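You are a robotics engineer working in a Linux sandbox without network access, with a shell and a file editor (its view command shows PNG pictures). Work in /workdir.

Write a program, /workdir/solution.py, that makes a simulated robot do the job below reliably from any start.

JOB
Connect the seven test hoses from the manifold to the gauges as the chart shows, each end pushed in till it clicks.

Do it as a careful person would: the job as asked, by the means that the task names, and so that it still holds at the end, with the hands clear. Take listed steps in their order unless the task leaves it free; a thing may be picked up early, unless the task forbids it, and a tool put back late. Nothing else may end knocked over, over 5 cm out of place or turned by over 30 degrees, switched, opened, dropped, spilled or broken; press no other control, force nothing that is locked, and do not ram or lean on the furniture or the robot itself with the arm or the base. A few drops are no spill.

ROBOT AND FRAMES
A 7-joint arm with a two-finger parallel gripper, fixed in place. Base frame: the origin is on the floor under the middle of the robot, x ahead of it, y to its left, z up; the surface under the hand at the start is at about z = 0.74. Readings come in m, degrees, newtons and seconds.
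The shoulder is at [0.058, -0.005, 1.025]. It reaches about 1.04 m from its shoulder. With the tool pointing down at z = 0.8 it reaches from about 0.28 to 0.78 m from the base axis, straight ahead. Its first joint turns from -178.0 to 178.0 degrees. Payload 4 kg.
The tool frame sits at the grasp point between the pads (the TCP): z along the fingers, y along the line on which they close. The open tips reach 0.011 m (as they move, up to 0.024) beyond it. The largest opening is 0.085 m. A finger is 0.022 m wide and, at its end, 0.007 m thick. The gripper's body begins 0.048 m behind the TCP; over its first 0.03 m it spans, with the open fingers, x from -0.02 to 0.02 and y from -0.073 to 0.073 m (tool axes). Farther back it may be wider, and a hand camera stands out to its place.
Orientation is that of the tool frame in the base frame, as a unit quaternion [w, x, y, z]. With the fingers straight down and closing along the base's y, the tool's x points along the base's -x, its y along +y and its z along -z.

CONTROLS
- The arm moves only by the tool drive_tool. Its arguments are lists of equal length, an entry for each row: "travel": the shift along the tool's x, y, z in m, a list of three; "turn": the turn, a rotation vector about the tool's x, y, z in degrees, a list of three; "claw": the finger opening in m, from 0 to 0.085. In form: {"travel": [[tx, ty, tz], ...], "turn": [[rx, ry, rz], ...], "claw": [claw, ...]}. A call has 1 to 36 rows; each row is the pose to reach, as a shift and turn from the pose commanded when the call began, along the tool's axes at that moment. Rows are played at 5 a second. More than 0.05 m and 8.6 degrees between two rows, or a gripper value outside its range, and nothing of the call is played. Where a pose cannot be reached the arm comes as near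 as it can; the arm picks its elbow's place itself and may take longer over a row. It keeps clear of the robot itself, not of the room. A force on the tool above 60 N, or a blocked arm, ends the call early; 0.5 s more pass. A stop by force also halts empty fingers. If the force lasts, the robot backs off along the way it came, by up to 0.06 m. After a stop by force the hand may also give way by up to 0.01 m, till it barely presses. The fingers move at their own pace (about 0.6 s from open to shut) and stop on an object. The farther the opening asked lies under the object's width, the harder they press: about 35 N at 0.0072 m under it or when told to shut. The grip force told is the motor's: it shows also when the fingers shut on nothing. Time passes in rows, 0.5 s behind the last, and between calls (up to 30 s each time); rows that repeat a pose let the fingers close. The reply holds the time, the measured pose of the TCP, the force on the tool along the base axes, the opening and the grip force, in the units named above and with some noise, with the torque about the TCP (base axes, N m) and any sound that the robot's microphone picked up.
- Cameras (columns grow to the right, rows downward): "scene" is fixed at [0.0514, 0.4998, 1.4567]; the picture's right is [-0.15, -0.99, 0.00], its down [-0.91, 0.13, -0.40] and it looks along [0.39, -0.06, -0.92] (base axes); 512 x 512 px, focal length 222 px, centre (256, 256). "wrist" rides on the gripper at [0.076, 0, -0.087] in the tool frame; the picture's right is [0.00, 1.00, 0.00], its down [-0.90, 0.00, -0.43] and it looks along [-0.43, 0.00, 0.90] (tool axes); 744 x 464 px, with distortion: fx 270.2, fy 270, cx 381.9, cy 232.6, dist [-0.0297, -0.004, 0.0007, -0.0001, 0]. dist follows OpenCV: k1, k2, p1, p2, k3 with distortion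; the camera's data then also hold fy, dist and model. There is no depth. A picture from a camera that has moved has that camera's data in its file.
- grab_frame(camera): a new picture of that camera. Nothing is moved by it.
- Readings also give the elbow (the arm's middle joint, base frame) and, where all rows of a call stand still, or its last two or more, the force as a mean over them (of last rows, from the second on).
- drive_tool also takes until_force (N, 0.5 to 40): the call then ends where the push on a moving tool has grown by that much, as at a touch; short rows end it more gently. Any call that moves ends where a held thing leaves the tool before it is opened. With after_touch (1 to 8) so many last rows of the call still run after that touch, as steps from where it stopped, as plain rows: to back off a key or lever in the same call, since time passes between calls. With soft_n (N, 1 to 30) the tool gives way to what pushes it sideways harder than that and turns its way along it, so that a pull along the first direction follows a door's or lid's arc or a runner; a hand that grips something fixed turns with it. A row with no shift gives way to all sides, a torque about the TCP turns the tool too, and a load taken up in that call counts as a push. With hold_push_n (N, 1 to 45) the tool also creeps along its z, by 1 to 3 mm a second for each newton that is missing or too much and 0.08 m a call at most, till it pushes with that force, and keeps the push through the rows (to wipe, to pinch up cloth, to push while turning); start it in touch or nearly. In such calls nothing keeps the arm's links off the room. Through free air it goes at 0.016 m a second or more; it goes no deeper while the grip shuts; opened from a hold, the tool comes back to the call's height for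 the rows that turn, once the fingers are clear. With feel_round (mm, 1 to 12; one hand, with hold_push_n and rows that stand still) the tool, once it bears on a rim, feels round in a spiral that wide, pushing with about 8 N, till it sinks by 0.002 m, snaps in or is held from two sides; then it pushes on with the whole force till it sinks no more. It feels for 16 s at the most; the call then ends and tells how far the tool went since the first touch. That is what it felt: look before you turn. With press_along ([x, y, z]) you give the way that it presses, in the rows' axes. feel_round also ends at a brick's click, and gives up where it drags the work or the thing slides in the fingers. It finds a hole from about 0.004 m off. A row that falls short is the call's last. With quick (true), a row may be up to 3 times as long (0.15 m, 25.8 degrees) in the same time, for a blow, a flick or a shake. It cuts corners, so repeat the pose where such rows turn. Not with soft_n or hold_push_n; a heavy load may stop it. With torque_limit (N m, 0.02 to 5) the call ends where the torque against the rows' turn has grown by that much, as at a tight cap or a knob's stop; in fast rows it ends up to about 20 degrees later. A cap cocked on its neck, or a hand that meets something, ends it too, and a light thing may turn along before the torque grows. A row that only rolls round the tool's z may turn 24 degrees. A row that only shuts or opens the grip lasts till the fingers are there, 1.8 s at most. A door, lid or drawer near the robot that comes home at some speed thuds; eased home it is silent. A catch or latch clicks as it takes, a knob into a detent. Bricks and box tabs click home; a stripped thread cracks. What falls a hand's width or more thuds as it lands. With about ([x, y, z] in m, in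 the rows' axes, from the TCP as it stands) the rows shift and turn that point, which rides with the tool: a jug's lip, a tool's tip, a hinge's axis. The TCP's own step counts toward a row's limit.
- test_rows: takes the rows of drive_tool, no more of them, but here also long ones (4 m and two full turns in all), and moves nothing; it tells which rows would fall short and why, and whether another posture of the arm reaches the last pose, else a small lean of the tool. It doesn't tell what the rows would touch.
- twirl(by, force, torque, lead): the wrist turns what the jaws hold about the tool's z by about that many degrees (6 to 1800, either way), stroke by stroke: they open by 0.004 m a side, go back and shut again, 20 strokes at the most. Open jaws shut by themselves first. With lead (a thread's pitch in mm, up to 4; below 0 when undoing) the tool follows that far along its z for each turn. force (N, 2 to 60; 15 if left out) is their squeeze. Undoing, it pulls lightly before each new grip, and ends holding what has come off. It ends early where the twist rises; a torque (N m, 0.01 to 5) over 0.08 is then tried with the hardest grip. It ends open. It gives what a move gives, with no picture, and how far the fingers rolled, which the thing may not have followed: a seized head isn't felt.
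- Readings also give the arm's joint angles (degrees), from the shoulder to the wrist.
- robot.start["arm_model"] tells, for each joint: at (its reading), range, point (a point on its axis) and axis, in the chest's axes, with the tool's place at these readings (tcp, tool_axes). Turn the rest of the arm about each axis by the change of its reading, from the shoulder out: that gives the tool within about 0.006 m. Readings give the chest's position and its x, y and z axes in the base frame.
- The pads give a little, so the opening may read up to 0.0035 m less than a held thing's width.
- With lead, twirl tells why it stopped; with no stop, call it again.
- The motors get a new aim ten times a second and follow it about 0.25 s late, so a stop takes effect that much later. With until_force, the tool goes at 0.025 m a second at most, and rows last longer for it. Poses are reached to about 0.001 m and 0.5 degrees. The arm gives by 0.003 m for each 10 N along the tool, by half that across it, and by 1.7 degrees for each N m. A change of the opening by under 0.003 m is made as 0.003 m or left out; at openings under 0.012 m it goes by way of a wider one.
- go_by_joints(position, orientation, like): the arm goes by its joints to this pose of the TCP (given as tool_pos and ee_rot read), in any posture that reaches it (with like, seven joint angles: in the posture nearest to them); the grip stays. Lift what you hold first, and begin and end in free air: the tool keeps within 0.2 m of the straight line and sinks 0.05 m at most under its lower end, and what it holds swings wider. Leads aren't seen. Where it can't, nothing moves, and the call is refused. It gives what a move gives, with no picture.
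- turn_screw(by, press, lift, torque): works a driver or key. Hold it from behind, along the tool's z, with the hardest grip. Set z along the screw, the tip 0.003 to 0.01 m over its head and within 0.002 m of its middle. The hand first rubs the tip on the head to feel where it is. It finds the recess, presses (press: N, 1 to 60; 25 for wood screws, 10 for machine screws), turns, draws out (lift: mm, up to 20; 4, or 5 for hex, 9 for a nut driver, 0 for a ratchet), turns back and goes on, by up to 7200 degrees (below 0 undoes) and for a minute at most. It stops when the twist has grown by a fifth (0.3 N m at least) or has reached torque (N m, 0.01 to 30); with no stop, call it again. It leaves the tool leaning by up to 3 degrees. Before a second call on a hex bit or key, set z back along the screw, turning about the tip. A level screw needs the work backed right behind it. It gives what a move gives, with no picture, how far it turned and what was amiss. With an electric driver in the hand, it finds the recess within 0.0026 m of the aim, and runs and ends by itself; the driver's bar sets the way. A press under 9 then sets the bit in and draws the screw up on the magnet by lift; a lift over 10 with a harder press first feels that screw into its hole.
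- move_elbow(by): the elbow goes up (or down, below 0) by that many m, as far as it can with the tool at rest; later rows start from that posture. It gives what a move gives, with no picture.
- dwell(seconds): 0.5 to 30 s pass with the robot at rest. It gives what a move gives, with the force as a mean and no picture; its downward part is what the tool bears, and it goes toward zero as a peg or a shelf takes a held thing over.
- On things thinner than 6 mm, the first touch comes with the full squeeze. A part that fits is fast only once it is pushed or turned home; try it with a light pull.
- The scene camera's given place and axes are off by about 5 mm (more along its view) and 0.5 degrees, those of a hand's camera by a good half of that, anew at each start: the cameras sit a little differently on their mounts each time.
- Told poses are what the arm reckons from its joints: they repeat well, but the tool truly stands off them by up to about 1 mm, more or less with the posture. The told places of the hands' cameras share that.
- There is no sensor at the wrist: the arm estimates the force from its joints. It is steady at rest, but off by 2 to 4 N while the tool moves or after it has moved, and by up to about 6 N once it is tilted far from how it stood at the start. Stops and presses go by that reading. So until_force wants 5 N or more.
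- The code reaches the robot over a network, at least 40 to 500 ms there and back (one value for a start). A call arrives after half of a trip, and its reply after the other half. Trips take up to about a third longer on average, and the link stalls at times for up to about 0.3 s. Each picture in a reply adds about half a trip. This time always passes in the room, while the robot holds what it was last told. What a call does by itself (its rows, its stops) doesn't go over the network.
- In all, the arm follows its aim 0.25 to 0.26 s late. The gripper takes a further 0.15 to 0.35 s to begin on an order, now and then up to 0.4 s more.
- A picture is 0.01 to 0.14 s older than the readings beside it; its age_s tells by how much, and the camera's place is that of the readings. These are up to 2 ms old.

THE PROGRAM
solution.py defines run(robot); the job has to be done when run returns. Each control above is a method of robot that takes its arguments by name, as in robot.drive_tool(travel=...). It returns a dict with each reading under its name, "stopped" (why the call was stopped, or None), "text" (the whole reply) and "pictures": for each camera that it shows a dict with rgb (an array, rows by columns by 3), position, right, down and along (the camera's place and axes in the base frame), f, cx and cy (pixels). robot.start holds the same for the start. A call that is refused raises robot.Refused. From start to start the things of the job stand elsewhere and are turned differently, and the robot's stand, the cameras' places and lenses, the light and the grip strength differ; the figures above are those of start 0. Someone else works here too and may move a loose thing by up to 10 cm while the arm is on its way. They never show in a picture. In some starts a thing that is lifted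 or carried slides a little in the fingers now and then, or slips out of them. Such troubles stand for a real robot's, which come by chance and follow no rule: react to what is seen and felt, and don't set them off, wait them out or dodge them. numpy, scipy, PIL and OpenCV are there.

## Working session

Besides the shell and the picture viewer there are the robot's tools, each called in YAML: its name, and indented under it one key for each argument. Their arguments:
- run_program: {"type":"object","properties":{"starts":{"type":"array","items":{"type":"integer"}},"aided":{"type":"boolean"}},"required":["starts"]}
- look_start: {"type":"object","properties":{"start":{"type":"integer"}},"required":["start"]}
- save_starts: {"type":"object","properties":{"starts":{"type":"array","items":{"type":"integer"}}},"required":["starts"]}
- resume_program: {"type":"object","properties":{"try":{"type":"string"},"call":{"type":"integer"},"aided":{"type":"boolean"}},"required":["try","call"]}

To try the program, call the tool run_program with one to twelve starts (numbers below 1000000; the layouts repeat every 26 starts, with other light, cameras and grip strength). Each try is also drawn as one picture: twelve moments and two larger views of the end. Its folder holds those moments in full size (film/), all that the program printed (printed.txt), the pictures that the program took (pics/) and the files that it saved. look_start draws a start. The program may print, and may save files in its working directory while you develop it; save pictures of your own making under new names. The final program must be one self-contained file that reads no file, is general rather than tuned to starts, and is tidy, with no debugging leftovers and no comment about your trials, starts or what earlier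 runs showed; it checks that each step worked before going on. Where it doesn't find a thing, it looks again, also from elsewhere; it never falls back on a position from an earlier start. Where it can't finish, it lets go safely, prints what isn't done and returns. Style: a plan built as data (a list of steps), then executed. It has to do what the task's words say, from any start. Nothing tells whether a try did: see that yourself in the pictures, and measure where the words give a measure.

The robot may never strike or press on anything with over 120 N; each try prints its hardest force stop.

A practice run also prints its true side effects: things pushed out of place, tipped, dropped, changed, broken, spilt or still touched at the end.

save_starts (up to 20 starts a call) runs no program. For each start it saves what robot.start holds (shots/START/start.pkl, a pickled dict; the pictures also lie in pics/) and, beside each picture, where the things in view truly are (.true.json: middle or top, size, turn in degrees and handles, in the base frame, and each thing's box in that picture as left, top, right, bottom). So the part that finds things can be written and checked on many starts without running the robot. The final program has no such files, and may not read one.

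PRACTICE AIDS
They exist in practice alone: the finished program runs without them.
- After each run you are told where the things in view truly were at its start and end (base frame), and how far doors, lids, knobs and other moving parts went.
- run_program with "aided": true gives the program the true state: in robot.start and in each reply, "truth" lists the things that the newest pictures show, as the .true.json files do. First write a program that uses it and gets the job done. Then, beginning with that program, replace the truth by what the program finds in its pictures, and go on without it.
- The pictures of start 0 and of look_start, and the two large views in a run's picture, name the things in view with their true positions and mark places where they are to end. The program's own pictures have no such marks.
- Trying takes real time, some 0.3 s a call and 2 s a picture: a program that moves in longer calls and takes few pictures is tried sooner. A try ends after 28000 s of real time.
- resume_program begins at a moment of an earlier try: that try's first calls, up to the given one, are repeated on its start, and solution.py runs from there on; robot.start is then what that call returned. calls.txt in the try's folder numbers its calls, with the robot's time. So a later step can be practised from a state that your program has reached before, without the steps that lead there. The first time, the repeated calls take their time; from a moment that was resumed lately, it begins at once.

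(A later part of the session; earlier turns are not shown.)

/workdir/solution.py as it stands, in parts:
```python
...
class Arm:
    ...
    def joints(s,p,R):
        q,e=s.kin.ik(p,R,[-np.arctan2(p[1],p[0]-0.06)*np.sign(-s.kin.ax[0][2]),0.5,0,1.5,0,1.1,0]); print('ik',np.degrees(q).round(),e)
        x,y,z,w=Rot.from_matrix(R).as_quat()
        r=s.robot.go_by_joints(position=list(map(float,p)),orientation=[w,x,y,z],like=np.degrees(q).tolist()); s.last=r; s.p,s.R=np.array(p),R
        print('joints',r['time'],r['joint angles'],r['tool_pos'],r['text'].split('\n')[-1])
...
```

```bash
cd /workdir; mkdir -p src dev; cat > src/a_base.py <<'EOF'
"""Connect the seven test hoses from the manifold to the gauges as the chart shows.

The bench frame has its origin on the table under the manifold's middle port,
x along the ports from A to G, y toward the gauges and z up.
"""
from collections import namedtuple

import cv2
import numpy as np
from scipy import ndimage, optimize, spatial
from scipy.spatial.transform import Rotation

TABLE = 0.74
PORT_HEIGHT = 0.042
PORT_PITCH = 0.045
GAUGE_ROW = 0.13

UP = np.array([0.0, 0.0, 1.0])
Pose = namedtuple("Pose", "p R")


class Setback(Exception):
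    """A step did not work out and may be tried again."""


# ---------------------------------------------------------------- geometry

def unit(v):
    v = np.asarray(v, float)
    return v / np.maximum(np.linalg.norm(v, axis=-1, keepdims=True), 1e-12)


def dot(a, b):
    return (a * b).sum(-1)


def heading(angle):
    """Level unit vectors for angles in radians."""
    return np.stack([np.cos(angle), np.sin(angle), np.zeros_like(angle)], -1)


def turn(axis, degrees):
    return Rotation.from_rotvec(np.radians(degrees) * unit(axis)).as_matrix()


def frame(z, x):
    """Axes (as columns) with the given z, and x as near as can be to the given one."""
    z = unit(z)
    x = unit(x - z * dot(x, z)[..., None])
    return np.stack([x, np.cross(z, x), np.broadcast_to(z, x.shape)], -1)


def shifted(pose, by):
    return Pose(pose.p + by, pose.R)


def between(a, b, step=0.04, degrees=8.0):
    """Poses from a (left out) to b, no farther apart than the given step and turn."""
    w = Rotation.from_matrix(a.R.T @ b.R).as_rotvec()
    n = int(np.ceil(max(np.linalg.norm(b.p - a.p) / step, np.degrees(np.linalg.norm(w)) / degrees, 0.5)))
    return [Pose(a.p + (b.p - a.p) * k / n, a.R @ Rotation.from_rotvec(w * k / n).as_matrix())
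            for k in range(1, n + 1)]


def through(start, poses, step=0.04, degrees=8.0):
    rows = []
    for pose in poses:
        rows += between(rows[-1] if rows else start, pose, step, degrees)
    return rows


def read_pose(reply):
    w, x, y, z = reply["ee_rot"]
    return Pose(np.array(reply["tool_pos"], float), Rotation.from_quat([x, y, z, w]).as_matrix())


EOF
cat > src/b_arm.py <<'EOF'
# ---------------------------------------------------------------- the arm

class Kinematics:
    """The arm's joints, for many postures at once."""

    def __init__(self, start):
        model = start["arm_model"]
        axes, origin = np.array(start["chest axes"]).T, np.array(start["chest position"])
        self.zero = np.radians(model["at"])
        self.limit = np.radians(model["range"])
        self.points = np.array(model["point"]) @ axes.T + origin
        self.axes = unit(np.array(model["axis"]) @ axes.T)
        self.tool = Pose(axes @ model["tcp"] + origin, axes @ np.array(model["tool_axes"]).T)

    def forward(self, q):
        R, t = np.broadcast_to(np.eye(3), (len(q), 3, 3)), np.zeros((len(q), 3))
        points, axes = [], []
        for i, (point, axis) in enumerate(zip(self.points, self.axes)):
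            points.append(R @ point + t)
            axes.append(R @ axis)
            R = R @ Rotation.from_rotvec((q[:, i, None] - self.zero[i]) * axis).as_matrix()
            t = points[-1] - R @ point
        return R @ self.tool.p + t, R @ self.tool.R, np.stack(points, 1), np.stack(axes, 1)

    def solve(self, p, R, margin=4.0):
        """Elbow-up postures for tool poses, and whether they reach them within the limits."""
        wrist = p - 0.31 * R[:, :, 2] - self.points[0]
        q = np.tile([0.0, 0.6, 0.0, 1.4, 0.0, 1.0, 0.0], (len(p), 1))
        q[:, 0] = np.arctan2(wrist[:, 1], wrist[:, 0])
        axes = self.forward(q)[3]
        tool_z, forearm = R[:, :, 2], -axes[:, 4]
        hinge = unit(np.cross(forearm, tool_z))
        q[:, 4] = np.arctan2(dot(np.cross(axes[:, 5], hinge), axes[:, 4]), dot(axes[:, 5], hinge))
        q[:, 5] = np.arccos(np.clip(dot(forearm, tool_z), -1, 1))
        _, now, _, axes = self.forward(q)
        q[:, 6] = np.arctan2(dot(np.cross(now[:, :, 0], R[:, :, 0]), axes[:, 6]), dot(now[:, :, 0], R[:, :, 0]))
        low, high = (self.limit + np.radians([margin, -margin])).T
        low[3] = np.radians(12 + margin)
        for k in range(24):
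            q = np.clip(q, low, high)
            tcp, now, points, axes = self.forward(q)
            error = np.hstack([p - tcp, 0.3 * Rotation.from_matrix(R @ now.transpose(0, 2, 1)).as_rotvec()])
            if k == 23:
                break
            J = np.concatenate([np.cross(axes, tcp[:, None] - points), 0.3 * axes], 2)
            drift = np.zeros_like(q)
            drift[:, 2] = -0.3 * q[:, 2] * (k < 14)
            for _ in range(2):
                rest = error - np.einsum("nj,njk->nk", drift, J)
                gram = J.transpose(0, 2, 1) @ J + 2e-4 * np.eye(6)
                step = drift + (J @ np.linalg.solve(gram, rest[..., None]))[..., 0]
                free = ~(((q <= low) & (step < 0)) | ((q >= high) & (step > 0)))
                J, drift = J * free[..., None], drift * free
            q = q + step * np.minimum(1, 0.4 / np.maximum(abs(step).max(1, keepdims=True), 1e-9))
        return q, (np.linalg.norm(error, axis=1) < 0.002) & (abs(q[:, 2]) < np.radians(65))


class Arm:
    """Moves the tool through poses given in the base frame and takes pictures."""

    def __init__(self, robot):
        self.robot = robot
        self.joints = Kinematics(robot.start)
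        self.reply = robot.start
        self.aim = read_pose(robot.start)
        self.claw = 0.085
        self.mount = np.zeros(6)
        self.heard = ""
        told = Picture(robot.start["pictures"]["wrist"])
        self.eye = Pose(self.aim.R.T @ (told.position - self.aim.p), self.aim.R.T @ told.axes)

    @property
    def pose(self):
        return read_pose(self.reply)

    @property
    def force(self):
        return np.array(self.reply.get("mean force", self.reply["wrist_force"]))

    @property
    def opening(self):
        return self.reply["opening"]

    def _rows(self, rows):
        return {"travel": [(self.aim.R.T @ (row.p - self.aim.p)).tolist() for row in rows],
                "turn": [Rotation.from_matrix(self.aim.R.T @ row.R).as_rotvec(degrees=True).tolist() for row in rows],
                "claw": [self.claw] * len(rows)}

    def _note(self, reply):
        self.reply = reply
        self.heard += "".join(line for line in reply["text"].splitlines() if line.startswith("heard"))

    def move(self, *poses, claw=None, step=0.04, degrees=8.0, rest=0, pressing=False, until_force=None):
        """Go through the poses. Returns False where the force ended the move early."""
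        if claw is not None:
            self.claw = float(claw)
        rows = through(self.aim, poses or [self.aim], step, degrees)
        rows += rows[-1:] * rest
        options = {"until_force": until_force} if until_force else {}
        while rows:
            part, rows = rows[:36], rows[36:]
            self._note(self.robot.drive_tool(**self._rows(part), **options))
            short = "out of reach" in self.reply["text"]
            ended = short or bool(self.reply["stopped"])
            self.aim = part[-1] if pressing and not ended else self.pose
            if short:
                raise Setback("a pose was out of reach")
            if ended:
                return False
        return True

    def can_follow(self, poses):
        report = self.robot.test_rows(**self._rows(poses))
        return report["text"]

    def swing_to(self, pose):
        """Go to a pose in free air by the joints, in the plainest posture."""
        q, _ = self.joints.solve(pose.p[None], pose.R[None])
        x, y, z, w = Rotation.from_matrix(pose.R).as_quat()
        try:
            self._note(self.robot.go_by_joints(position=pose.p.tolist(), orientation=[w, x, y, z],
                                               like=np.degrees(q[0]).tolist()))
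        except self.robot.Refused:
            raise Setback("the arm found no way to a pose") from None
        self.aim = self.pose

    def viewpoint(self, target, along, distance, top):
        """The tool pose at which the hand camera looks along a direction at a target."""
        axes = frame(along, np.cross(along, top)) @ self.eye.R.T
        return Pose(target - distance * unit(along) - axes @ self.eye.p, axes)

    def look(self, camera="wrist"):
        reply = self.robot.grab_frame(camera=camera)
        picture = Picture(reply["pictures"][camera])
        if camera == "wrist":
            picture.remount(self.mount)
            picture.opening = self.opening
        return picture


EOF
cat > src/c_picture.py <<'EOF'
# ---------------------------------------------------------------- pictures

def sample(image, uv):
    """Bilinear values of an image at pixel positions of any shape."""
    flat = np.asarray(uv, np.float32).reshape(-1, 2)
    padded = np.zeros((-(-max(len(flat), 1) // 1024) * 1024, 2), np.float32)
    padded[:len(flat)] = flat
    values = cv2.remap(image, padded.reshape(-1, 1024, 2), None, cv2.INTER_LINEAR, borderValue=0)
    return values.reshape(-1, *image.shape[2:])[:len(flat)].reshape(*uv.shape[:-1], *image.shape[2:])


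class Picture:
    """A picture with its camera's lens and place."""

    def __init__(self, data):
        self.rgb = np.asarray(data["rgb"], np.float32)
        self.focal = np.array([data["f"], data.get("fy", data["f"])])
        self.centre = np.array([data["cx"], data["cy"]])
        self.dist = np.array(data.get("dist", np.zeros(5)), float)
        axes = np.stack([data["right"], data["down"], data["along"]], 1)
        self.told = Pose(np.array(data["position"], float), Rotation.from_matrix(axes).as_matrix())
        self.position, self.axes = self.told

    def remount(self, error):
        """Allow for a shift and turn of the camera on its mount."""
        self.position = self.told.p + self.told.R @ error[:3]
        self.axes = self.told.R @ Rotation.from_rotvec(error[3:]).as_matrix()

    def project(self, points):
        local = ((points - self.position) @ self.axes).astype(np.float32)
        depth = np.maximum(local[..., 2], 1e-3)
        x, y = local[..., 0] / depth, local[..., 1] / depth
        k1, k2, p1, p2, k3 = self.dist.tolist()
        r2 = np.minimum(x * x + y * y, 4.0)
        scale = 1 + r2 * (k1 + r2 * (k2 + r2 * k3)) + 2 * (p1 * y + p2 * x)
        (fx, fy), (cx, cy) = self.focal.tolist(), self.centre.tolist()
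        return np.stack([(x * scale + p2 * r2) * fx + cx, (y * scale + p1 * r2) * fy + cy], -1)

    def rays(self, uv):
        lens = np.array([[self.focal[0], 0, self.centre[0]], [0, self.focal[1], self.centre[1]], [0, 0, 1]])
        flat = cv2.undistortPointsIter(np.asarray(uv, float).reshape(-1, 1, 2), lens, self.dist, None, None,
                                       (cv2.TERM_CRITERIA_COUNT, 12, 0))[:, 0]
        return unit(np.c_[flat, np.ones(len(flat))] @ self.axes.T)


EOF
cat > src/d_bench.py <<'EOF'
# ---------------------------------------------------------------- the bench

class Bench:
    """Where the manifold and the gauge box stand."""

    def __init__(self, x, y, yaw):
        self.origin = np.array([x, y, TABLE])
        self.ey = heading(yaw)
        self.ex = np.cross(self.ey, UP)
        self.axes = np.stack([self.ex, self.ey, UP], 1)
        self.ports = self.world([[(i - 3) * PORT_PITCH, row, PORT_HEIGHT] for row in (0, GAUGE_ROW) for i in range(7)])

    def world(self, points):
        return self.origin + np.asarray(points) @ self.axes.T

    def local(self, points):
        return (points - self.origin) @ self.axes


def spot_gauge_box(picture):
    """The bench pose that best explains the blue in a picture, and its score (0 to 1)."""
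    red, green, blue = np.moveaxis(picture.rgb + 8, 2, 0)
    blueness = np.clip(((blue - red) / (blue + red) - 0.08) / 0.12, 0, 1) * (blue > green)
    unseen = np.ones_like(blueness)
    xs = np.arange(-3, 4) * PORT_PITCH
    groups = [(1.0, [(1.1 * x, y, z) for x in xs for y, z in ((0.15, 0.042), (0.167, 0.047), (0.245, 0.095))]),
              (-0.5, [(x, 0.195, 0.08) for x in xs]),
              (-0.8, [(x, 0, 0.042) for x in xs] + [(x, 0.29, 0.095) for x in xs[::2]]
               + [(x, y, 0.02) for x in (-0.195, 0.195) for y in (0.11, 0.15, 0.2)])]
    bearing, radius, skew = (a.ravel() for a in np.meshgrid(
        np.radians(np.arange(-130, 130, 1.0)), np.arange(0.33, 0.8, 0.01), np.radians(np.arange(-40, 41, 4.0))))
    origin, ey = heading(bearing) * radius[:, None] + TABLE * UP, heading(bearing + skew)
    ex = np.cross(ey, UP)
    score = np.zeros(len(origin))
    for weight, points in groups:
        for x, y, z in points:
            uv = picture.project(origin + x * ex + y * ey + z * UP)
            score += weight / len(points) * (sample(blueness, uv) + 0.5 * (weight < 0) * (1 - sample(unseen, uv)))
    best = score.argmax()
    return Bench(*origin[best, :2], bearing[best] + skew[best]), score[best]


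EOF
cat > dev/survey1.py <<'EOF'
def run(robot):
    arm=Arm(robot)
    b,s=spot_gauge_box(Picture(robot.start['pictures']['scene']))
    def V(x,y,h,ax=0,ay=0,yaw=0):
        al=unit(-UP+ax*b.ex+ay*b.ey)
        return arm.viewpoint(b.world([x,y,0]),al,h/-al[2],turn(UP,yaw)@b.ey)
    arm.swing_to(V(0,0.0,0.40)); arm.look(); print(arm.reply['joint angles'],arm.reply['time'])
    for k,v in enumerate([V(0,0.03,0.25,0,0.15),V(0.02,0.06,0.25,-0.3,0.1,70),V(0.28,0.0,0.3,0,0.2),V(0.25,-0.05,0.3,0.3,0.0),V(-0.25,-0.05,0.3,-0.3,0.0),V(-0.28,0.0,0.3,0,0.2),V(-0.02,0.06,0.25,0.3,0.1,-70)]):
        print(k,arm.joints.solve(v.p[None],v.R[None])[1],arm.can_follow([v])[:300])
        try: arm.move(v,rest=1)
        except Setback as e: print('short')
        arm.look(); print(arm.reply['joint angles'],arm.reply['time'])
    for c in (0.03,0.017,0.0):
        arm.move(claw=c,rest=1); arm.look()
    print('grip',arm.reply['grip_force'],arm.reply['opening'])
    print(robot.grab_frame(camera='wrist').keys())
EOF
cat src/*.py dev/survey1.py > solution.py
```

```text
(no output)
```

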